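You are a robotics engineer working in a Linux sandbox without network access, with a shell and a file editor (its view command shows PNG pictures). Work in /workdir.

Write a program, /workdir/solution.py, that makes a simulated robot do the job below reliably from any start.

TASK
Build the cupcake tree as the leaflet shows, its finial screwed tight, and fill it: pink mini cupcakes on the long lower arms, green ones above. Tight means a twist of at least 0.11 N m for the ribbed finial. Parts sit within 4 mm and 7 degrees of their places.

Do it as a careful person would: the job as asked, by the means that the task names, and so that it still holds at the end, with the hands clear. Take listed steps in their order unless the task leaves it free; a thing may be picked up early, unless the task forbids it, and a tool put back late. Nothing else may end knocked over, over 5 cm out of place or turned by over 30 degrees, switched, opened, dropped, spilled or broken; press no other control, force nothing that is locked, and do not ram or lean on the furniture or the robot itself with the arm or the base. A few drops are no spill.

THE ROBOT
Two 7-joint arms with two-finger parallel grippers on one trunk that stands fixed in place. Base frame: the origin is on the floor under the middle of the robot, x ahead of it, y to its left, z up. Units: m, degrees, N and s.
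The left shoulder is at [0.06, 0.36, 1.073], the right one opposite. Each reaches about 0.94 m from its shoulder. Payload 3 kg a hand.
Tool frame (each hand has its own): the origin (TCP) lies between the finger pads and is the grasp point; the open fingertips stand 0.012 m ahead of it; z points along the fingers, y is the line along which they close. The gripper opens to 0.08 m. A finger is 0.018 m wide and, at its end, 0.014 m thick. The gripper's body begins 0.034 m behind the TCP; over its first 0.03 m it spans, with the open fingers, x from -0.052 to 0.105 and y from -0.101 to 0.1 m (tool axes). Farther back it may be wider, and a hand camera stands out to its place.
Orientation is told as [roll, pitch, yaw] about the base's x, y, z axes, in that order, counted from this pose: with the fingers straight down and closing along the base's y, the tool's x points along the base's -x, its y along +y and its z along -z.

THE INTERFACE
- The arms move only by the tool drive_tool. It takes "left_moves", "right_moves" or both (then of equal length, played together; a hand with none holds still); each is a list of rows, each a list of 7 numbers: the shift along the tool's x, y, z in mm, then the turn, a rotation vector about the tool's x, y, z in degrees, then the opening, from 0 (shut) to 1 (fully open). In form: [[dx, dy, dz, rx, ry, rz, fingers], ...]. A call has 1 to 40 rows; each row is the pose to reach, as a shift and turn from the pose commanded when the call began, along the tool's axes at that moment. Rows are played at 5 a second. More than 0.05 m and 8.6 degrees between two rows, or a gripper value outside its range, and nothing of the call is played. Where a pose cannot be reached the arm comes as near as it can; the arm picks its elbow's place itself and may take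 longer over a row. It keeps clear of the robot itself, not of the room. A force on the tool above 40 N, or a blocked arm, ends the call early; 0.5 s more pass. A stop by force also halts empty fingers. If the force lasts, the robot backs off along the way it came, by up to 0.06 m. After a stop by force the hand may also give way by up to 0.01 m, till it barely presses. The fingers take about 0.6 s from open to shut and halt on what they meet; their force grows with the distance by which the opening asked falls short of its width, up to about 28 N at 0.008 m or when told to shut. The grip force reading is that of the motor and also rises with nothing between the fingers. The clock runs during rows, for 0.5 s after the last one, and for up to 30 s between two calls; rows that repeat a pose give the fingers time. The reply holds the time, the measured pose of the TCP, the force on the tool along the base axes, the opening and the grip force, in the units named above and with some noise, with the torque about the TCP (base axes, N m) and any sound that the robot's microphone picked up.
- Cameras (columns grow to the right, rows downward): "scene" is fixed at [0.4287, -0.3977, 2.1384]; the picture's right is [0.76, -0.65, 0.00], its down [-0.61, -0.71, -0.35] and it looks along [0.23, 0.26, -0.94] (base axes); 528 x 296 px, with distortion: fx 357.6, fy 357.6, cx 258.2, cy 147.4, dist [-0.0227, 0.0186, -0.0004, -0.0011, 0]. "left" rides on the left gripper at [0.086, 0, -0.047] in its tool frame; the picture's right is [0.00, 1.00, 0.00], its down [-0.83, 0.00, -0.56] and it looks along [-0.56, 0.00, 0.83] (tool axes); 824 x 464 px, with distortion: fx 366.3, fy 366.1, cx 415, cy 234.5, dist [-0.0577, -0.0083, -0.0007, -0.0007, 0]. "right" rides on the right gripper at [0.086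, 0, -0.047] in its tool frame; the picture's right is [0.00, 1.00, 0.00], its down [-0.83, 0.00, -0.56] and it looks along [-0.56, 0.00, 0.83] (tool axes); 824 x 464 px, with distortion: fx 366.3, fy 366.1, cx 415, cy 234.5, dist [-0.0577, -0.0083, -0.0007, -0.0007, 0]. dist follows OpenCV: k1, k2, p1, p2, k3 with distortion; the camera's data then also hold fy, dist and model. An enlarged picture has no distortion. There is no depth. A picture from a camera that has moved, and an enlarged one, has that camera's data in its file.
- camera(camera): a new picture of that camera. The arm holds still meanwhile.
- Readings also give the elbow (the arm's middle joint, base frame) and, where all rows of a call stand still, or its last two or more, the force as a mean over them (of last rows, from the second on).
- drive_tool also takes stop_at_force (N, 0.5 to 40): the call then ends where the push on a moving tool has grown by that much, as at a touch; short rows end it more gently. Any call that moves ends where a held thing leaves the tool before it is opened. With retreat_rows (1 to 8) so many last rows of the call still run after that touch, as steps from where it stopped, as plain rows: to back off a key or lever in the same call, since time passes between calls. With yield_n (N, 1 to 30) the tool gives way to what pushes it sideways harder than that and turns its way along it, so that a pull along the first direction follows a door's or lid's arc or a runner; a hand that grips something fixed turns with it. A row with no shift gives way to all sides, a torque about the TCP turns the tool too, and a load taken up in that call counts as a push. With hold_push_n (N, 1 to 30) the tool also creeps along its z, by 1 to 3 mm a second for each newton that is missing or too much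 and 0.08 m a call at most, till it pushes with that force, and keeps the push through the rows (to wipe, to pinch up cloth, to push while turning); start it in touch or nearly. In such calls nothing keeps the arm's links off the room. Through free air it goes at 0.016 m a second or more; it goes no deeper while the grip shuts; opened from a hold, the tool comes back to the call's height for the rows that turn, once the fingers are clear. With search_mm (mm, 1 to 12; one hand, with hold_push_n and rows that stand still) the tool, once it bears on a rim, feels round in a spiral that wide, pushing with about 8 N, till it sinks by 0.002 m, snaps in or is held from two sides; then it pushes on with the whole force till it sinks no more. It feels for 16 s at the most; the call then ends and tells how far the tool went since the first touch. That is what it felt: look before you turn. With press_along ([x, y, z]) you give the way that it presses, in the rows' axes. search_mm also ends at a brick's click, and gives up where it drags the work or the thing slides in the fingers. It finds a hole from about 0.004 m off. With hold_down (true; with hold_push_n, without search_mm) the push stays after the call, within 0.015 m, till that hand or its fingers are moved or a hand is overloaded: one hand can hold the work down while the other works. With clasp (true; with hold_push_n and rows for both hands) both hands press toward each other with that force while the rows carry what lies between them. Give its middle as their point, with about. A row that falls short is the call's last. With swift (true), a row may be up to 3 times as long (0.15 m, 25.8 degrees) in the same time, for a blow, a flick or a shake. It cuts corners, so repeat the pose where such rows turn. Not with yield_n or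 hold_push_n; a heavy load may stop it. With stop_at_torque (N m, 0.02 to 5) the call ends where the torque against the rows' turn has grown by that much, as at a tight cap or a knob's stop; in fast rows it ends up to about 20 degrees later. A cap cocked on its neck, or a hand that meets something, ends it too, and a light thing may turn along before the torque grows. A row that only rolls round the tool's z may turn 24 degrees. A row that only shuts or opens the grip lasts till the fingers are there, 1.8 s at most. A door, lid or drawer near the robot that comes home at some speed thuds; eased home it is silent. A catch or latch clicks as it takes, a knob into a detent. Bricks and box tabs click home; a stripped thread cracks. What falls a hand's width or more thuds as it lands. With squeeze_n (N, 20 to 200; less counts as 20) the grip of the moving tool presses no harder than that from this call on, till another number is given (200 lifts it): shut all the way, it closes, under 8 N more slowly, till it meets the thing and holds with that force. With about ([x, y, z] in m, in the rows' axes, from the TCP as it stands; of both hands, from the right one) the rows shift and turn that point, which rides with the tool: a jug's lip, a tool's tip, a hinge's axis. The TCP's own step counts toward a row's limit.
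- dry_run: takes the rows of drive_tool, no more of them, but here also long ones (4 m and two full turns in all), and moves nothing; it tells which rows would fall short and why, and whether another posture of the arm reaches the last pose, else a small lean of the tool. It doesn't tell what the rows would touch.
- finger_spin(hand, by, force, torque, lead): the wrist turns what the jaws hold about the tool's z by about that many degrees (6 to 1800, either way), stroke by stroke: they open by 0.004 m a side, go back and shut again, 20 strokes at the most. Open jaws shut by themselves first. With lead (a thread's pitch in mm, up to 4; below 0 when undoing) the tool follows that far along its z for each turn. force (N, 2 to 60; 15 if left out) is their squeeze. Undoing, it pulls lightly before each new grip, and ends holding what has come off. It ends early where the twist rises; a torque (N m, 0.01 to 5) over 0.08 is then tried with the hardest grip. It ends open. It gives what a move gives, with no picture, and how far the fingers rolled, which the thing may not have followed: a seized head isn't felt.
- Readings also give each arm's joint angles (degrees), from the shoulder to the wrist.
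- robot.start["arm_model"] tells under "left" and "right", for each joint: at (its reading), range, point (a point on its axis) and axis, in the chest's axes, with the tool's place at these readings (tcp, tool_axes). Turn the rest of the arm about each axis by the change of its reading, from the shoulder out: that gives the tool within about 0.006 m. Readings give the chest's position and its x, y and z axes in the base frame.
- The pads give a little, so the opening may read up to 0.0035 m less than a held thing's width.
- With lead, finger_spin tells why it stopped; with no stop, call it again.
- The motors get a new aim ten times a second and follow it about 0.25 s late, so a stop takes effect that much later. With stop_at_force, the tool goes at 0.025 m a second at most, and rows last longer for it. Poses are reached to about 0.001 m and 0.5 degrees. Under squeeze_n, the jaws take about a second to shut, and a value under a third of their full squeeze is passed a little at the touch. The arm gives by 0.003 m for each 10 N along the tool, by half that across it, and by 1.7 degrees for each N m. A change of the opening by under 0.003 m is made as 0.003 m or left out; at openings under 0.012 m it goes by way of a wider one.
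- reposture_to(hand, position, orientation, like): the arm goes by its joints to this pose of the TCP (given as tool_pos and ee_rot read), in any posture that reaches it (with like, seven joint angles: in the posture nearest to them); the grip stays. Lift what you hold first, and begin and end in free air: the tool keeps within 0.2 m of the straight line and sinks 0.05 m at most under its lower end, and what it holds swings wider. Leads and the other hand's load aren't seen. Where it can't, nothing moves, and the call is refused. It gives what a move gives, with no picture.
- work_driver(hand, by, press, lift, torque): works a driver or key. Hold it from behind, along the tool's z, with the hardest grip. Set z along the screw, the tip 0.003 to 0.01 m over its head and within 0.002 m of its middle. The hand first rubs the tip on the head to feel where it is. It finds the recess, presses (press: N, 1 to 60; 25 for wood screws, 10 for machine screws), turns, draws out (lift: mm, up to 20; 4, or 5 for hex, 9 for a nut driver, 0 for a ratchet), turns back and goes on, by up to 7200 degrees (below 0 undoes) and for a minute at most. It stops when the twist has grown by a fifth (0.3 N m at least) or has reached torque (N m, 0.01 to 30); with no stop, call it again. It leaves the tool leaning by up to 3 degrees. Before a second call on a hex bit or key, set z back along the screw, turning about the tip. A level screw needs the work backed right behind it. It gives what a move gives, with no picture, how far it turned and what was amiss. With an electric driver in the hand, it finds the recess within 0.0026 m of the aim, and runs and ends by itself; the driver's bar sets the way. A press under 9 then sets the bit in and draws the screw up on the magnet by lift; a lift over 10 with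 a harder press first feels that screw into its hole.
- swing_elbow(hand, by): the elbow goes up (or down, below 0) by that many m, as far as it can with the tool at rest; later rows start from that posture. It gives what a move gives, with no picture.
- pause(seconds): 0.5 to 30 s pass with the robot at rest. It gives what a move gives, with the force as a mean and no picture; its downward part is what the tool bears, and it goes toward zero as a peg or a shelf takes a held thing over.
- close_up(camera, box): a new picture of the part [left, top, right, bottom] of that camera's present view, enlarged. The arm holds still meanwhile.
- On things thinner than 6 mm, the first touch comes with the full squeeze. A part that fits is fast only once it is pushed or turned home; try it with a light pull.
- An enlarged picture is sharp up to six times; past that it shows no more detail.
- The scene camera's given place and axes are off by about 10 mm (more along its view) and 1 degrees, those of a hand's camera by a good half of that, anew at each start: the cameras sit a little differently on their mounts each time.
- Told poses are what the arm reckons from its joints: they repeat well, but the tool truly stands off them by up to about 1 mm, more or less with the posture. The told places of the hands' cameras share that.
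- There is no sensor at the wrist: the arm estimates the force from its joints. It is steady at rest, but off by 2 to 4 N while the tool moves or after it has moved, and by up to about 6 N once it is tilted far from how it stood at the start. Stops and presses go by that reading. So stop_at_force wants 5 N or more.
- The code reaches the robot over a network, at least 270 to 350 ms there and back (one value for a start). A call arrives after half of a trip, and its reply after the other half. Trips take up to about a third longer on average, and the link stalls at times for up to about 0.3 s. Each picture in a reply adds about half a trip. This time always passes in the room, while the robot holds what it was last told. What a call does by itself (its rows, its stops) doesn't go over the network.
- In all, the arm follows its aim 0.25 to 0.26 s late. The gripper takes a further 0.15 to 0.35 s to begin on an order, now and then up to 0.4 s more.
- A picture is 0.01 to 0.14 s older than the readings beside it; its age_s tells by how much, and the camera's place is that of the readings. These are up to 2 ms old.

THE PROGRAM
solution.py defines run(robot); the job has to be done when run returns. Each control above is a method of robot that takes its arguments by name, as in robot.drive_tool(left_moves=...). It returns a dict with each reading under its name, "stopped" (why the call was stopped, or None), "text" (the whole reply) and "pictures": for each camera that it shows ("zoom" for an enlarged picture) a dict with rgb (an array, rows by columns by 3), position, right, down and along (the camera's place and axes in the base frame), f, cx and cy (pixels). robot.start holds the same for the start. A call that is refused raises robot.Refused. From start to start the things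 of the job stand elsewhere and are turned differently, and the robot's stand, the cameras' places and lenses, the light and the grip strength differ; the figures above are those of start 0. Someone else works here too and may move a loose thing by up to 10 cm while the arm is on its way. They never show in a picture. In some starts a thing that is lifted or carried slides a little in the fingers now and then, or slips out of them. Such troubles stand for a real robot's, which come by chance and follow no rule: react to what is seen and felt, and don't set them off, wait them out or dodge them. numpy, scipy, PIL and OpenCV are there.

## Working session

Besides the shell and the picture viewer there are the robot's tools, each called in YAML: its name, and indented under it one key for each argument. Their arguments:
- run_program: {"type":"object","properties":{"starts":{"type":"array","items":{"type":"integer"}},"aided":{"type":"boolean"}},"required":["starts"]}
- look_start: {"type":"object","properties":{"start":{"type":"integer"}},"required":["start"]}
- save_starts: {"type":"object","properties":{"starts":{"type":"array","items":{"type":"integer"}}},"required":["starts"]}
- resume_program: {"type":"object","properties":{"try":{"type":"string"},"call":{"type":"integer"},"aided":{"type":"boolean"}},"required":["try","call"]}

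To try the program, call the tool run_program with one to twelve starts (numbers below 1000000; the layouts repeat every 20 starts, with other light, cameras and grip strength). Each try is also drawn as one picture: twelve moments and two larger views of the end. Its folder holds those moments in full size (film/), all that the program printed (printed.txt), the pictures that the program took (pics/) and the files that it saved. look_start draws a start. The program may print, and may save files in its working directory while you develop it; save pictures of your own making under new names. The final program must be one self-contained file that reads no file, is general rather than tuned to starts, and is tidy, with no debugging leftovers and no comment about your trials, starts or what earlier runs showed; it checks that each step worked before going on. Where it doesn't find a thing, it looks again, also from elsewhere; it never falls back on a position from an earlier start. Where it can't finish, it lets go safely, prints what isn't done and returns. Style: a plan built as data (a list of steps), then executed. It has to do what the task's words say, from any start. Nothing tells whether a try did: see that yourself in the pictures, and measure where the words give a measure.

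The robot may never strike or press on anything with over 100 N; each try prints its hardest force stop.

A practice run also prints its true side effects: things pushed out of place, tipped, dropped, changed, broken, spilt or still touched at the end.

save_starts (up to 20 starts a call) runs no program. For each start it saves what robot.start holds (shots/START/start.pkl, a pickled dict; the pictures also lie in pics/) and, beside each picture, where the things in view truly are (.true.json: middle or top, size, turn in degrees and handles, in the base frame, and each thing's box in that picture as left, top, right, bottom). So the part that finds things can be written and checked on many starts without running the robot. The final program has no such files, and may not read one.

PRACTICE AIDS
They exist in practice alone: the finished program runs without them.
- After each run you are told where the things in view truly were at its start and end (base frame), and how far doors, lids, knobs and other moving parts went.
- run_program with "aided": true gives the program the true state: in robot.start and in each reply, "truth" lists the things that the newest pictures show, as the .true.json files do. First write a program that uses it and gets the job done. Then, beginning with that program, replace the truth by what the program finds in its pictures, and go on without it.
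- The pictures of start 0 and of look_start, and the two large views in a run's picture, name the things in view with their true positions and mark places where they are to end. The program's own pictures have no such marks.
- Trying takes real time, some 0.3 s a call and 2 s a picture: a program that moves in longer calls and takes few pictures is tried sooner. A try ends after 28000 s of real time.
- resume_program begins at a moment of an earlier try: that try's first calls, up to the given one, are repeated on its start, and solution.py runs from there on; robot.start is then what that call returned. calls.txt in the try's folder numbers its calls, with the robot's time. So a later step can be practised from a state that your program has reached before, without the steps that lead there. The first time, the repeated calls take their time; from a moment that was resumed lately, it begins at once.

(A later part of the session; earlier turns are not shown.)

```bash
cd /workdir; wc -l src/*; cat dev/build.py; cat dev/harness.py; cat dev/ed.py
```

```text
  288 src/a_shapes.py
  249 src/b_vision.py
  151 src/c_hand.py
  222 src/d_room.py
  270 src/e_job.py
 1180 total
import sys,glob
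src=''.join(open(f).read() for f in sorted(glob.glob('/workdir/src/?_*.py')))
a=sys.argv[1:]
if a and a[0]=='final': open('/workdir/solution.py','w').write(src); print(len(src.split('\n')),'lines'); sys.exit()
res=(a[0],int(a[1])) if len(a)>1 else None
open('/workdir/solution.py','w').write(src+'\n\nRESUME=%r; STOP=%r\n'%(res,None)+open('/workdir/dev/harness.py').read())
"""dev tail: logs fits, keeps pictures and job states. Appended to the source by dev/build.py"""
import pickle as _pk, os as _os, time as _time, traceback as _tb
np.set_printoptions(precision=2,suppress=True,linewidth=200)
_KINDS={k.name:k for k in KIT}
Kind.__reduce__=lambda k:(_kind,(k.name,))
def _kind(n): return _KINDS[n]
class _P(_pk.Pickler):
    def persistent_id(s,o):
        if isinstance(o,Kind): return ('kind',o.name)
        if isinstance(o,_Robot): return ('robot',)
        if isinstance(o,type) and o in(Hand,Room,Part,Job): return ('class',o.__name__)
class _U(_pk.Unpickler):
    def persistent_load(s,p): return _KINDS[p[1]] if p[0]=='kind' else _R if p[0]=='robot' else globals()[p[1]]
_R=None; _N=[0]; _T0=_time.time()
TRUE={'foot':('cupcake tree foot',(0,0,.02)),'post':('six-sided post',(0,0,.104)),'hub':('arm hub',(0,0,.04)),'long arm':('long cup arm',(.055,0,-.0017)),'short arm':('short cup arm',(.035,0,-.0017)),
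 'pink cupcake':('pink mini cupcake',(0,0,.0243)),'green cupcake':('green mini cupcake',(0,0,.0243)),'finial':('finial',(0,0,.018))}
class _Robot:
    def __init__(s,r,n=0): s.r=r; s.start=r.start; s.Refused=r.Refused; s.n=n; s.truth=[]; s.seen=[]; s.pic=None; s.t=0; s.lastread=n
    def __getattr__(s,name):
        def f(**k):
            r=getattr(s.r,name)(**k); s.n+=1
            if isinstance(r.get('truth'),list):
                s.truth=r['truth']
                if r.get('pictures'):
                    new=[t for t in s.truth if not any(t['name']==o['name'] and norm(np.subtract(t['centre'],o['centre']))<0.006 for o in s.seen)]
                    if new and s.n>6: print('  #%d truth new:'%s.n,[(t['name'],t['centre'],t['yaw'],t['tilt']) for t in new if t['centre'][2]<0.8 or t['tilt']>3]) if any(t['centre'][2]<0.8 or t['tilt']>3 for t in new) else None
                    s.seen+=new
            if r.get('pictures'): s.pic=list(r['pictures'].values())[0]
            if 'left_tool_pos' in r: s.t=r['time_s']; s.lastread=s.n
            if r['stopped'] or name=='finger_spin':
                h='left' if 'left_moves' in k or k.get('hand')=='left' else 'right'
                print('  #%d %s F'%(s.n,name),r[h+'_force'],'w',r[h+'_gripper_width'],' | '.join(l for l in r['text'].split('\n') if not l.startswith(('left','right','chest','time_s','truth')))[:300 if name=='finger_spin' else 110])
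            elif 'sound' in r['text'] or 'hear' in r['text']: print('  #%d'%s.n,[l for l in r['text'].split('\n') if 'sound' in l or 'hear' in l])
            return r
        return f
def _err(kind,pose):
    name,c=TRUE[kind.name]; c=carried(pose,np.array(c)); T=[t for t in _R.truth if name in t['name']]
    if not T: return ''
    t=min(T,key=lambda t:norm(c-t['centre']))
    return 'err %s yaw %.1f (true tilt %s)'%((c-t['centre'])*1000,wrapped(heading(pose)-t['yaw']-(30 if kind is POST else 0)+(30 if kind is POST else 0),60 if kind in(FOOT,POST) else kind.symmetry),t['tilt'])
_locate=View.locate; _search=View.search; _quiet=[0]
def _s(s,*a,**k):
    _quiet[0]+=1
    try: return _search(s,*a,**k)
    finally: _quiet[0]-=1
def _l(s,kind,guess,span,pivot=None,edges=None):
    f=_locate(s,kind,guess,span,pivot,edges)
    if not _quiet[0]:
        name='%03d_%s'%(_R.n,kind.name.split()[0]); d=inv(pivot if pivot is not None else guess@frame(*kind.mark)); d=step_of(d@f.pose@inv(guess)@inv(d))/spread(1,1,1,1,1,1)
        print('  #%d %s%s e%.2f c%.2f moved'%(_R.n,kind.name,' held' if pivot is not None else '',f.edges,f.colours),d.round(1),_err(kind,f.pose),'' if f.good else 'BAD')
        im=np.clip(s.image,0,255).astype(np.uint8); e=kind.edges[kind.edges[:,2]>=kind.sunk-1e-6] if edges is None else edges
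        e=s.showing(e,f.pose); px,ac=s.trace(e,f.pose)
        if len(px):
            t,ok=s.nearest_edges(px,ac,3); tol=max(1.0,0.25*MM*s.scale(carried(f.pose,kind.mark)))
            for p,q,o in zip(px,t,ok):
                if abs(p).max()<2000: cv2.circle(im,(int(p[0]*16),int(p[1]*16)),20,(0,255,0) if o>.3 and norm(p-q)<tol else (255,0,0),-1,cv2.LINE_AA,4)
        cv2.imwrite(name+'.jpg',im[...,::-1])
        _pk.dump(dict(pic=_R.pic,fix=inv(s.told)@s.pose,white=s.white,kind=kind.name,guess=guess,span=span,pivot=pivot,truth=_R.truth,fit=f.pose),open(name+'.pkl','wb'))
    return f
View.locate=_l; View.search=_s
_vinit=View.__init__
def _vi(s,p,fix,white): _vinit(s,p,fix,white); s.white=white
View.__init__=_vi
def _wrap(cls,name,before=None,after=None):
    f=getattr(cls,name)
    def g(s,*a,**k):
        if before: before(s,*a,**k)
        r=f(s,*a,**k)
        if after: after(s,r,*a,**k)
        return r
    setattr(cls,name,g)
def _state(job,step):
    print('== %s call %d t %.0f'%(step.name,_R.lastread,_R.t),flush=True)
    _P(open('state%d.pk'%_R.lastread,'wb')).dump(job)
_wrap(Job,'place_next',_state); _wrap(Job,'place_foot',_state)
def _stock(job,r,*a,**k):
    print('  survey floor %.4f'%(job.room.floor or 0),len(job.room.parts),[(p.kind.name[:3],*(p.pose[:3,3]*1000).round().astype(int).tolist(),round(heading(p.pose))) for p in job.room.parts if not p.seat])
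_wrap(Job,'survey',None,_stock)
_wrap(Job,'calibrate',None,lambda j,r,h,t:print('  fix',h.side,step_of(h.fix)/spread(1,1,1,1,1,1),'target',t.mark*1000,'floor %.4f'%r))
_wrap(Job,'pick',lambda j,h,p,g,*a,**k:print('  pick',h.side,p.kind.name,p.pose[:3,3]*1000,'yaw %.0f lean %.0f'%(heading(p.pose@g),-np.degrees(np.arcsin(g[2,0])))),lambda j,r,h,*a,**k:print('  holds w %.4f f %s'%(h.width,h.reading('gripper_force')),'J',h.reading('joint angles').round()))
_wrap(Hand,'feel',None,lambda h,r,pose,force:print('  #%d feel %d N'%(_R.n,force),r,'off',(h.pose[:3,3]-pose[:3,3])*1000,'F',h.reading('force'),'J7 %.0f model %.0f'%(h.reading('joint angles')[6],h.roll(h.pose)-45)))
_adj=adjust_camera
def adjust_camera(s,p):
    r=_adj(s,p); print('     misfit %.2f'%(r[2]*1000),step_of(r[0])/spread(1,1,1,1,1,1)); return r
_run=run; _Job=Job
def run(robot):
    global _R,Job
    _R=_Robot(robot,RESUME[1] if RESUME else 0)
    if RESUME:
        job=_U(open('/workdir/runs/%s/state%d.pk'%RESUME,'rb')).load(); _sv=_Job.survey
        def _once(s,*a,**k): _Job.survey=_sv
        _Job.survey=_once
        _Job.__init__=lambda s,r:s.__dict__.update(job.__dict__)
    if STOP: del PLAN[STOP:]
    import sys; out=sys.stdout; sys.stdout=open('log.txt','w',buffering=1)
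    try: _run(_R)
    except Exception: print(_tb.format_exc()[-900:])
    sys.stdout=out; print(''.join(l[:200].rstrip()+'\n' for l in open('log.txt') if l.startswith(('Setback','Not','Trace')) or 'Error' in l)[:900],end='')
    print('calls',_R.n,'time',_R.t,'cpu %.0f wall %.0f'%(_time.process_time(),_time.time()-_T0))
def sub(f,a,b):
    f='/workdir/src/'+{'a':'a_shapes.py','b':'b_vision.py','c':'c_hand.py','d':'d_room.py','e':'e_job.py'}.get(f,'../dev/'+f)
    s=open(f).read(); assert s.count(a)==1,(f,a,s.count(a)); open(f,'w').write(s.replace(a,b))
def between(f,a,b,new):
    f='/workdir/src/'+{'a':'a_shapes.py','b':'b_vision.py','c':'c_hand.py','d':'d_room.py','e':'e_job.py'}.get(f,'../dev/'+f)
    s=open(f).read(); assert s.count(a)==1,(f,a,s.count(a)); i=s.index(a); j=s.index(b,i) if b else len(s); open(f,'w').write(s[:i]+new+s[j:])
```

```bash
cd /workdir; cat src/a_shapes.py src/b_vision.py
```

```text
"""Builds the cupcake tree, screws its finial tight and fills it with cupcakes.

Parts are found by fitting their edges and colours to the pictures of the hand cameras, which are
calibrated first. Hands, grips and routes are chosen for reach and clearance. PLAN lists the steps.

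Poses are 4x4 matrices in the base frame. A hand's frame has its origin at the TCP, z from the
fingers up to the wrist, y along the jaws' travel and the camera on the side of -x.
"""
from dataclasses import dataclass
from itertools import permutations, product
from typing import NamedTuple

import cv2
import numpy as np
from numpy.linalg import inv, norm
from scipy.optimize import least_squares
from scipy.spatial import ConvexHull, cKDTree
from scipy.spatial.transform import Rotation

MM, DEGREE = 0.001, np.pi / 180
UP = np.array([0.0, 0.0, 1.0])


class Trouble(Exception):
    """Something did not turn out as planned."""


class Missing(Trouble):
    def __init__(self, part):
        super().__init__(f"a {part.kind.name} is not where it should be")
        self.part = part


# ---------------------------------------------------------------- poses

def frame(x=0.0, y=0.0, z=0.0, yaw=0.0, pitch=0.0):
    c, s, cp, sp = (f(a * DEGREE) for a in (yaw, pitch) for f in (np.cos, np.sin))
    return np.array([[c * cp, -s, c * sp, x], [s * cp, c, s * sp, y], [-sp, 0, cp, z], [0, 0, 0, 1]])


def motion(steps):
    """The poses for rows of a shift and a rotation vector."""
    steps = np.asarray(steps, float)
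    poses = np.zeros(steps.shape[:-1] + (4, 4))
    poses[..., :3, :3] = Rotation.from_rotvec(steps[..., 3:]).as_matrix()
    poses[..., :3, 3], poses[..., 3, 3] = steps[..., :3], 1
    return poses


def step_of(pose):
    return np.r_[pose[:3, 3], Rotation.from_matrix(pose[:3, :3]).as_rotvec()]


def spread(x, y, z, roll, pitch, yaw):
    """How far a pose may be off, from mm and degrees."""
    return np.array([x * MM, y * MM, z * MM, roll * DEGREE, pitch * DEGREE, yaw * DEGREE])


def turned(pose, vectors):
    return vectors @ np.swapaxes(pose[..., :3, :3], -1, -2)


def carried(pose, points):
    return turned(pose, points) + pose[..., None, :3, 3] if np.ndim(points) > 1 else (pose @ [*points, 1])[..., :3]


def raised(poses, heights):
    lift = np.zeros_like(poses)
    lift[..., 2, 3] = 1
    return poses + np.multiply.outer(heights, lift)


def heading(poses):
    return np.arctan2(-poses[..., 0, 1], poses[..., 1, 1]) / DEGREE


def gap(pose, other):
    """How far two poses are apart; a degree counts as a millimetre."""
    return norm(step_of(inv(pose) @ other) / spread(1, 1, 1, 1, 1, 1)) * MM


def upright(pose, point=(0, 0, 0)):
    """The pose stood up straight about a point of it."""
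    return frame(*carried(pose, point), yaw=heading(pose)) @ frame(*-np.array(point))


def wrapped(angle, period=360):
    return (angle + period / 2) % period - period / 2


def unit(vectors):
    return vectors / (norm(vectors, axis=-1, keepdims=True) + 1e-12)


# ---------------------------------------------------------------- the kit (shapes are given in mm)

# An edge point is a row: place, tangent, the normals of its two faces, and when it shows.
NEVER, OUTLINE, VALLEY, RIDGE = range(4)


def ring(radius, z, count=12, x=0, phase=0):
    angles = phase * DEGREE + np.linspace(0, 2 * np.pi, count, endpoint=False)
    return np.c_[x + radius * np.cos(angles), radius * np.sin(angles), np.full(count, z)]


def hexagon(width, z):
    return ring(width / np.sqrt(3), z, 6, phase=30)


def edge_rows(places, tangents, normal, other_normal, shows):
    columns = np.broadcast_arrays(places * MM, unit(tangents), unit(normal), unit(other_normal))
    return np.c_[np.hstack(columns), np.full(len(places), shows)]


def lathe(*profile, x=0):
    """The rings of a round body from its profile of (radius, height, shows), from the top down."""
    rows = []
    for (r0, z0, _), (r, z, shows), (r1, z1, _) in zip(profile, profile[1:], profile[2:]):
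        out = ring(1, 0, int(np.clip(3 * r, 16, 72)))
        rows.append(edge_rows(r * out + (x, 0, z), np.cross(UP, out), (z0 - z) * out + (r - r0) * UP,
                              (z - z1) * out + (r1 - r) * UP, shows))
    return np.vstack(rows)


def line(start, end, normal, other_normal, shows, spacing):
    shares = np.linspace(0.15, 0.85, max(3, int(norm(end - start) / spacing)))[:, None]
    return edge_rows(start + shares * (end - start), end - start, normal, other_normal, shows)


def solid(corners, shows, spacing):
    """The edges of the convex body with these corners."""
    hull = ConvexHull(corners)
    normals = hull.equations[:, :3]
    return np.vstack([line(*hull.points[np.delete(hull.simplices[i], k)], normals[i], normals[j], shows, spacing)
                      for i, neighbours in enumerate(hull.neighbors) for k, j in enumerate(neighbours)
                      if i < j and normals[i] @ normals[j] < 0.999])


def block(xs, ys, zs):
    return np.array([(x, y, z) for x in xs for y in ys for z in zs], float)


def hole(corners):
    return np.vstack([line(a, b, UP, UP, RIDGE, 1.6) for a, b in zip(corners, np.roll(corners, 1, axis=0))])


def grips(point, yaws, pitches):
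    return np.array([frame(*np.array(point) * MM, yaw, pitch) for pitch in pitches for yaw in yaws])


@dataclass(eq=False)
class Kind:
    name: str
    edges: np.ndarray
    colours: list       # (colour, whether it is there, points); the first is the one to look for
    mark: tuple         # the point that cameras aim at
    size: float         # the radius of a close-up
    symmetry: float     # the turn after which it fits its seat again
    grips: np.ndarray   # the hand's poses in the part's frame
    opening: float      # the jaws' width before gripping
    width: float        # and while they hold it
    rest: float = 0.0   # the origin's height over the mat, in the kit
    sunk: float = 0.0   # its lowest point that shows when it stands
    hover: float = 0.055  # the lift that frees it, and from where the hand sees it
    soft: bool = False

    def __post_init__(self):
        self.mark = np.array(self.mark) * MM
        self.colours = [(colour, there, np.vstack(points) * MM) for colour, there, *points in self.colours]
        _, chosen = np.unique(np.round(self.edges[:, :3] / 0.007), axis=0, return_index=True)
        self.hull = self.edges[chosen, :3]


AXIS = (0, 0, NEVER)
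POCKET_RADIUS, HUB_HEIGHT, CUP_FLOOR = 21, 80, 11.2

FOOT = Kind(
    "foot",
    np.vstack([lathe((0, 40, NEVER), (19, 40, RIDGE), (19, 10, VALLEY), (75, 9, OUTLINE), (75, 0, OUTLINE), AXIS),
               hole(hexagon(16.6, 40))]),
    [("brass", True, ring(14, 40)), ("pale", True, ring(48, 10, 24), ring(68, 10, 24)),
     ("pale", False, ring(86, 5, 24))],
    mark=(0, 0, 40), size=0.03, symmetry=60, grips=grips((0, 0, 30), range(0, 360, 10), (0, -8, -14)),
    opening=0.06, width=0.037)

POST = Kind(
    "post",
    np.vstack([solid(np.vstack([hexagon(16, 34), hexagon(16, 185), hexagon(10, 192)]), RIDGE, 5),
               solid(np.vstack([hexagon(16, 0), hexagon(16, 20)]), OUTLINE, 2),
               lathe((0, 34, NEVER), (14, 34, RIDGE), (14, 28, OUTLINE), (0, 28, NEVER)),
               lathe((0, 208, NEVER), (3, 208, OUTLINE), (4, 206.5, OUTLINE), (4, 192, NEVER))]),
    [("brass", True, ring(12, 33)), ("brass", False, ring(22, 30)), ("pale", True, ring(18, 25)),
     ("brass", False, block([0], [0], range(50, 150, 10)))],
    mark=(0, 0, 30), size=0.2, symmetry=60, grips=grips((0, 0, 182), range(30, 390, 60), (0, -8, -15)),
    opening=0.036, width=0.016, rest=0.004, sunk=0.028)

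POCKETS = [frame(yaw=yaw) @ frame(x=POCKET_RADIUS) for yaw in (0, 120, 240)]
HUB = Kind(
    "hub",
    np.vstack([lathe((0, 80, NEVER), (29, 80, RIDGE), (29, 54, NEVER), (13, 40, NEVER), (13, 0, NEVER), AXIS),
               hole(hexagon(16.6, 80))]
              + [hole(carried(pocket, ring(8.4 / np.sqrt(2), 80, 4, phase=45))) for pocket in POCKETS]),
    [("pale", True, ring(14, 80), ring(27, 80)), ("pale", False, ring(38, 80, 24))],
    mark=(0, 0, 80), size=0.036, symmetry=120, grips=grips((0, 0, 79), range(0, 360, 5), (0,)),
    opening=0.074, width=0.0565)


def arm_kind(name, length, hold, leans, hover):
    """An arm: its origin is where the peg meets the bar, and the cup lies along x."""
    edges = np.vstack([
        lathe((0, CUP_FLOOR, NEVER), (17.5, CUP_FLOOR, VALLEY), (21.5, 20.3, RIDGE), (23.6, 20.3, RIDGE),
              (19.5, 8, NEVER), (0, 8, NEVER), x=length),
        solid(block((-3.8, length - 22), (-3.8, 3.8), (0, 7.8)), OUTLINE, 2),
        solid(block((-3.8, 3.8), (-3.8, 3.8), (-23.8, 0)), OUTLINE, 2)])
    along = range(2, length - 26, 3)
    colours = [("brass", True, ring(8, 15, x=length), ring(19, 19, x=length)),
               ("brass", False, ring(31, 20, x=length, phase=15)), ("brass", False, block((-15, -19, -23), [0], [6])),
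               ("brass", True, block(along, [0], [6])), ("brass", True, block(along[:4], [0], [6])),
               ("brass", False, block(along[:5], (-11, 11), [6]))]
    ways = np.r_[grips(hold, [0], leans), grips(hold, [180], -np.array(leans))]
    return Kind(name, edges, colours, mark=(length, 0, 20.3), size=0.035, symmetry=360, grips=ways,
                opening=0.018, width=0.0072, rest=0.03, hover=hover)


LONG_ARM = arm_kind("long arm", 90, (48, 0, 12.5), (0, 5), hover=0.055)
SHORT_ARM = arm_kind("short arm", 50, (13.5, 0, 14.5), (0, -10), hover=0.08)

FINIAL = Kind(
    "finial",
    lathe((0, 36.5, NEVER), (10, 36.5, RIDGE), (14.6, 30.5, RIDGE), (14.6, 16, OUTLINE), (9, 12, NEVER),
          (9, 8, NEVER), (13, 4.3, OUTLINE), (13, 0, OUTLINE), AXIS),
    [("brass", True, ring(5, 36), ring(11, 30), ring(9, 16)), ("brass", False, ring(24, 24))],
    mark=(0, 0, 22), size=0.026, symmetry=15, grips=grips((0, 0, 27), range(0, 360, 15), (0,)),
    opening=0.046, width=0.028)


def cupcake_kind(colour):
    paper = solid(np.vstack([ring(22.6, 22.3, 36), ring(16.3, 0, 36)]), OUTLINE, 2)
    edges = np.vstack([lathe((0, 49, NEVER), (4, 49, NEVER), (8, 43, NEVER), (21, 23.5, VALLEY), (22.6, 23.5, NEVER),
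                             (16.3, 0, OUTLINE), AXIS),
                       lathe(AXIS, (14, 39, NEVER), AXIS), paper[abs(paper[:, 5]) > 0.5]])
    colours = [(colour, True, ring(5, 42), ring(13, 31)), (colour, False, ring(26, 30))]
    return Kind(colour + " cupcake", edges, colours, mark=(0, 0, 24), size=0.032, symmetry=5,
                grips=grips((0, 0, 24.5), range(0, 360, 5), (0, 8, -8, 15)), opening=0.056, width=0.0425, soft=True)


PINK, GREEN = cupcake_kind("pink"), cupcake_kind("green")


class Step(NamedTuple):
    """Parts of one kind go onto the parts that an earlier step has placed."""
    name: str
    kind: Kind
    base: str           # the earlier step
    seats: list         # the parts' poses in the frame of each base
    depth: float        # the way down from the first touch to the seat
    stop: float = 0.0   # where the hand stops on that way; from there the part slides or is screwed down
    screw: bool = False


POCKET_SEATS = [frame(yaw=yaw) @ frame(POCKET_RADIUS * MM, 0, HUB_HEIGHT * MM) for yaw in (0, 120, 240)]
PLAN = [
    Step("foot", FOOT, None, [frame()], depth=0.002),
    Step("post", POST, "foot", [frame(z=0.012)], depth=0.028),
    Step("lower hub", HUB, "post", [frame(z=0.034)], depth=0.174, stop=0.068),
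    Step("long arms", LONG_ARM, "lower hub", POCKET_SEATS, depth=0.024),
    Step("upper hub", HUB, "lower hub", [frame(z=HUB_HEIGHT * MM, yaw=60)], depth=0.094),
    Step("short arms", SHORT_ARM, "upper hub", POCKET_SEATS, depth=0.024),
    Step("finial", FINIAL, "upper hub", [frame(z=HUB_HEIGHT * MM)], depth=0.014, stop=0.01, screw=True),
    Step("pink cupcakes", PINK, "long arms", [frame(0.09, 0, CUP_FLOOR * MM)], depth=0.01),
    Step("green cupcakes", GREEN, "short arms", [frame(0.05, 0, CUP_FLOOR * MM)], depth=0.01),
]
KIT = {FOOT: 1, HUB: 2, PINK: 3, GREEN: 3, LONG_ARM: 3, SHORT_ARM: 3, POST: 1, FINIAL: 1}
THREAD_PITCH_MM, FINIAL_TORQUE = 1.25, 0.18
APPROACH = 0.012  # how far over its first touch a part is carried


@dataclass(eq=False)
class Part:
    kind: Kind
    pose: np.ndarray
    seat: tuple = None   # (the step's name, the seat's number) once it is on the tree

    @property
    def mark(self):
        return carried(self.pose, self.kind.mark)


# ---------------------------------------------------------------- pictures

# Colours as (log red/green, log blue/green), counted from white.
MAT_TINT = np.array([-0.14, 0.15])
PALETTE = [("mat", *MAT_TINT), ("pale", 0.0, 0.0), ("pale", 0.04, -0.08), ("pink", 0.39, 0.11),
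           ("green", -0.19, -0.46), ("wood", 0.13, -0.26), ("wood", 0.19, -0.36), ("paper", 0.32, -0.17),
           ("brass", 0.22, -0.62), ("brass", 0.08, -0.5), ("brass", 0.0, -0.36), ("brass", 0.4, -1.0)]
BLUR_STEP = 1.5


def tints(image):
    logs = np.log(image + 2)
    return logs[..., [0, 2]] - logs[..., [1]]


def white_of(picture):
    """The camera's colour cast, from the mat as the bluest thing in view."""
    tint = tints(cv2.blur(picture["rgb"].astype(np.float32), (7, 7))).reshape(-1, 2)
    blueness = tint[:, 1] - tint[:, 0]
    return np.median(tint[blueness > np.quantile(blueness, 0.97) - 0.1], axis=0) - MAT_TINT


def told_pose(picture):
    pose = np.eye(4)
    pose[:3, :3] = Rotation.from_matrix(np.c_[picture["right"], picture["down"], picture["along"]]).as_matrix()
    pose[:3, 3] = picture["position"]
    return pose


class Lens:
    def __init__(self, picture, pose):
        self.pose = pose
        self.size = np.array(picture["rgb"].shape[1::-1])
        self.focal = np.array([picture["f"], picture.get("fy") or picture["f"]])
        self.middle = np.array([picture["cx"], picture["cy"]])
        self.dist = np.zeros(5) if picture.get("dist") is None else np.array(picture["dist"], float)

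    def project(self, points):
        local = (points - self.pose[:3, 3]) @ self.pose[:3, :3]
        x, y = np.moveaxis(local[..., :2] / np.maximum(local[..., 2:], 0.005), -1, 0)
        k1, k2, p1, p2, k3 = self.dist
        r2 = np.minimum(x * x + y * y, 2.5)
        gain = 1 + r2 * (k1 + r2 * (k2 + r2 * k3)) + 2 * (p1 * y + p2 * x)
        return np.stack([x * gain + p2 * r2, y * gain + p1 * r2], -1) * self.focal + self.middle

    def on_plane(self, pixels, heights):
        flat = (np.asarray(pixels, float) - self.middle) / self.focal
        flat = cv2.undistortPoints(flat[:, None], np.eye(3), self.dist)[:, 0]
        rays = turned(self.pose, np.c_[flat, np.ones(len(flat))])
        return self.pose[:3, 3] + rays * ((heights - self.pose[2, 3]) / np.minimum(rays[:, 2], -0.05))[:, None]

    def inside(self, pixels, border=3):
        return ((pixels > border) & (pixels < self.size - 1 - border)).all(-1)

    def scale(self, point):
        """Pixels to the metre at that point."""
        return self.focal[0] / max(0.02, (point - self.pose[:3, 3]) @ self.pose[:3, 2])

    def apart(self, pixels, point):
        """How far beside the point the pixels' rays pass."""
        return norm(pixels - self.project(point), axis=-1) / self.scale(point)


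class Fit(NamedTuple):
    pose: np.ndarray
    edges: float    # the share of the edge points in view that lie on an edge of the picture
    colours: float  # how well the colours agree, from 0 to 1

    @property
    def good(self):
        return self.edges > 0.35 and self.colours > 0.5


class View(Lens):
    """A picture in which parts are searched for and measured."""

    def __init__(self, picture, fix, white):
        self.told = told_pose(picture)
        super().__init__(picture, self.told @ fix)
        self.random = np.random.default_rng(0)
        self.image = cv2.GaussianBlur(picture["rgb"].astype(np.float32), (0, 0), 1.0)
        tint = tints(self.image) - white.astype(np.float32)
        nearest = np.argmin([(tint[..., 0] - red) ** 2 + (tint[..., 1] - blue) ** 2 for _, red, blue in PALETTE], 0)
        names = np.array([entry[0] for entry in PALETTE])
        self.masks = {name: (names == name)[nearest] for name in names}
        dx, dy = (cv2.Sobel(self.image, -1, *order) / 8 for order in ((1, 0), (0, 1)))
        tensor = np.dstack([(dx * dx - dy * dy).sum(2), 2 * (dx * dy).sum(2)])
        tensor /= (dx * dx + dy * dy).sum(2, keepdims=True) + 16
        self.tensors = [cv2.GaussianBlur(tensor, (0, 0), BLUR_STEP ** level) for level in range(8)]

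    def at(self, image, pixels):
        columns, rows = np.moveaxis(np.clip(pixels + 0.5, 0, self.size - 1).astype(int), -1, 0)
        return image[rows, columns]

    def colour_scores(self, kind, poses):
        """For each of the kind's colours, the share of its points that agree."""
        scores = []
        for colour, there, points in kind.colours:
            pixels = self.project(carried(poses, points))
            scores.append(np.where(self.inside(pixels), self.at(self.masks[colour], pixels) == there, 0.6).mean(-1))
        return 0.03 + 0.97 * np.array(scores)

    def showing(self, edges, pose):
        """The edge points that the camera can see."""
        sight = carried(inv(pose), self.pose[:3, 3]) - edges[:, :3]
        one, other = ((sight * edges[:, k:k + 3]).sum(1) > 0 for k in (6, 9))
        return edges[np.choose(edges[:, 12].astype(int), [one & ~one, one ^ other, one & other, one | other])]

    def trace(self, edges, poses):
        """Where the edge points fall in the picture, and the directions across them."""
        pixels = self.project(carried(poses, edges[:, :3]))
        along = unit(self.project(carried(poses, edges[:, :3] + 1e-4 * edges[:, 3:6])) - pixels)
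        return pixels, along[..., ::-1] * (-1, 1)

    def edge_score(self, edges, poses, blur):
        pixels, across = self.trace(edges, poses)
        tensor = self.tensors[int(np.clip(np.log(blur) / np.log(BLUR_STEP), 0, len(self.tensors) - 1))]
        straight, slanted = np.moveaxis(self.at(tensor, pixels), -1, 0)
        x, y = np.moveaxis(across, -1, 0)
        strength = straight * (x * x - y * y) + 2 * slanted * x * y
        return (np.sqrt(np.maximum(strength, 0)) * self.inside(pixels)).mean(-1)

    def nearest_edges(self, pixels, across, reach):
        """The strongest edge within reach across each point, and its strength."""
        offsets = np.arange(-reach - 2, reach + 3)
        lines = pixels[:, None] + across[:, None] * offsets[:, None]
        profile = np.mean([cv2.remap(self.image, (lines + side * across[:, None, ::-1] * (-1, 1)).astype(np.float32),
                                     None, cv2.INTER_LINEAR, borderMode=cv2.BORDER_REPLICATE)
                           for side in (-3, -1.5, 0, 1.5, 3)], axis=0)
        slope = norm(profile[:, 2:] - profile[:, :-2], axis=2) / 2
        before, here, after = slope[:, :-2], slope[:, 1:-1], slope[:, 2:]
        offsets = offsets[2:-2]
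        peaks = here * (here >= before) * (here >= after)
        best = np.arange(len(pixels)), (peaks * np.exp(-2 * (offsets / reach) ** 2)).argmax(1)
        finer = 0.5 * (before - after)[best] / np.minimum((before + after - 2 * here)[best], -1e-6)
        strength = np.clip((peaks[best] - 1) / 3, 0, 1) * self.inside(pixels)
        return pixels + across * (offsets[best[1]] + np.clip(finer, -1, 1))[:, None], strength

    def locate(self, kind, guess, span, pivot=None, edges=None):
        """Fits a part that lies within span of the guess, as counted in the pivot's frame."""
        pivot = guess @ frame(*kind.mark) if pivot is None else pivot
        edges = kind.edges[kind.edges[:, 2] >= kind.sunk - 1e-6] if edges is None else edges
        scale = self.scale(carried(guess, kind.mark))

        def posed(shares):
            return pivot @ motion(shares * span) @ (inv(pivot) @ guess)

        coarse = self.showing(edges, guess)
        coarse = coarse[self.inside(self.project(carried(guess, coarse[:, :3])), -20)]
        if len(coarse) < 20:
            return Fit(guess, 0.0, 0.0)
        coarse = coarse[self.random.permutation(len(coarse))[:120]]
        trials = self.random.uniform(-1, 1, (1200, 6)) * self.random.uniform(0.2, 1.2, (1200, 1))
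        for level in range(8):
            poses = posed(trials)
            scores = self.edge_score(coarse, poses, 0.2 * span[:3].max() * scale * 0.7 ** level)
            scores *= (0.5 + self.colour_scores(kind, poses).mean(0)) * (1 - 0.02 * (trials ** 2).sum(1))
            best = trials[np.argsort(-scores)[:40]]
            one, two, three = best[self.random.integers(len(best), size=(3, 400))]
            trials = np.r_[best, one + 0.6 * (two - three) + self.random.normal(0, 0.12 * 0.6 ** level, one.shape)]

        shares = best[0]
        for reach in (8, 6, 4, 3):
            visible = self.showing(edges, posed(shares))
            pixels, across = self.trace(visible, posed(shares))
            targets, strength = self.nearest_edges(pixels, across, reach)

            def misfit(trial):
                return ((self.project(carried(posed(trial), visible[:, :3])) - targets) * across).sum(1)

            def cost(trial):
                errors = misfit(trial) / (reach / 4)
                return np.r_[strength * np.sign(errors) * np.sqrt(np.log1p(errors ** 2)), 3 * trial]

            shares = least_squares(cost, shares, max_nfev=10).x
        on_edge = strength @ (abs(misfit(shares)) < max(1.0, 0.25 * MM * scale)) / max(30, self.inside(pixels).sum())
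        return Fit(posed(shares), on_edge, self.colour_scores(kind, posed(shares))[0])

    def search(self, kind, count, floor, floor_span, known=()):
        """Fits of about count parts that stand on the mat where no known part is seen."""
        colour, _, points = kind.colours[0]
        free = self.masks[colour].astype(np.uint8)
        for part in known:
            outline = np.clip(self.project(carried(part.pose, part.kind.hull)), -2000, 2000).astype(np.int32)
            cv2.fillConvexPoly(free, cv2.convexHull(outline), 0)
        pixels = np.argwhere(free)[:, ::-1]
        if not len(pixels):
            return []
        number, key = 12000, points[0]
        heights = floor + kind.rest + key[2] + self.random.uniform(-floor_span, floor_span, number)
        places = self.on_plane(pixels[self.random.integers(len(pixels), size=number)], heights)
        poses = self.scattered(places, 0) @ frame(*-key)
        marks = self.project(carried(poses, kind.mark))
        scores = self.colour_scores(kind, poses).prod(0) * self.inside(marks, 20)
        span = spread(7, 7, min(25, floor_span / MM), 0.5, 0.5, 8 if kind.symmetry == 360 else kind.symmetry / 2)
        fits = []
        for _ in range(count + 6):
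            if scores.max() < 0.01 or len(fits) > count + 1:
                break
            spot = carried(poses[scores.argmax()], kind.mark)
            scores[self.apart(marks, spot) < 0.025] = 0
            guesses = self.scattered(np.tile(spot, (2500, 1)), 0.003) @ frame(*-kind.mark)
            agreement = self.colour_scores(kind, guesses).prod(0)
            if agreement.max() > 0.2:
                fit = self.locate(kind, guesses[agreement.argmax()], span)
                fits.append(fit._replace(colours=self.colour_scores(kind, fit.pose).prod() ** 0.4))
        return [fit for fit in fits if fit.good]

    def scattered(self, places, scatter):
        """Upright poses about these places, turned at random."""
        steps = np.c_[places, np.zeros((len(places), 2)), self.random.uniform(-np.pi, np.pi, len(places))]
        steps[:, :2] += self.random.normal(0, scatter, (len(places), 2))
        return motion(steps)


def take_stock(views, floor, floor_span, known=()):
    """The parts of the kit that the views show, besides the known ones."""
    missing = {kind: count - sum(part.kind is kind for part in known) for kind, count in KIT.items()}
    sightings = [(Part(kind, fit.pose), fit, view) for view in views for kind, count in missing.items() if count
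                 for fit in view.search(kind, count, floor, floor_span, known)]
    sightings.sort(key=lambda sighting: -sighting[1].edges * sighting[1].colours ** 2
                   * sighting[2].scale(sighting[0].mark) / norm(sighting[2].pose[:3, 3] - sighting[0].mark))
    found = []
    for part, _, view in sightings:
        if missing[part.kind] and all(view.apart(view.project(other.mark), part.mark) > 0.025 for other in found):
            found.append(part)
            missing[part.kind] -= 1
    return found


def adjust_camera(sightings, part):
    """From the told poses of a camera and the part's poses in it: its fix, the part's pose and the misfit."""
    points = part.kind.hull[norm(part.kind.hull - part.kind.mark, axis=1) < 0.04]
    standing = upright(part.pose, part.kind.mark) @ frame(*part.kind.mark)

    def unpack(shares):
        return (motion(shares[:6] * spread(6, 6, 6, 0.6, 0.6, 0.6)),
                standing @ motion(shares[6:] * spread(20, 20, 20, 0.5, 0.5, 20)) @ frame(*-part.kind.mark))

    def misfit(shares):
        fix, pose = unpack(shares)
        pairs = [(carried(inv(told @ fix) @ pose, points), carried(seen, points)) for told, seen in sightings]
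        return np.ravel([here[:, :2] * there[:, 2:] / here[:, 2:] - there[:, :2] for here, there in pairs])

    weight = 1 / (0.1 * MM * np.sqrt(len(points)))
    shares = least_squares(lambda trial: np.r_[weight * misfit(trial), trial], np.zeros(12)).x
    return *unpack(shares), np.sqrt(np.mean(misfit(shares) ** 2))
```

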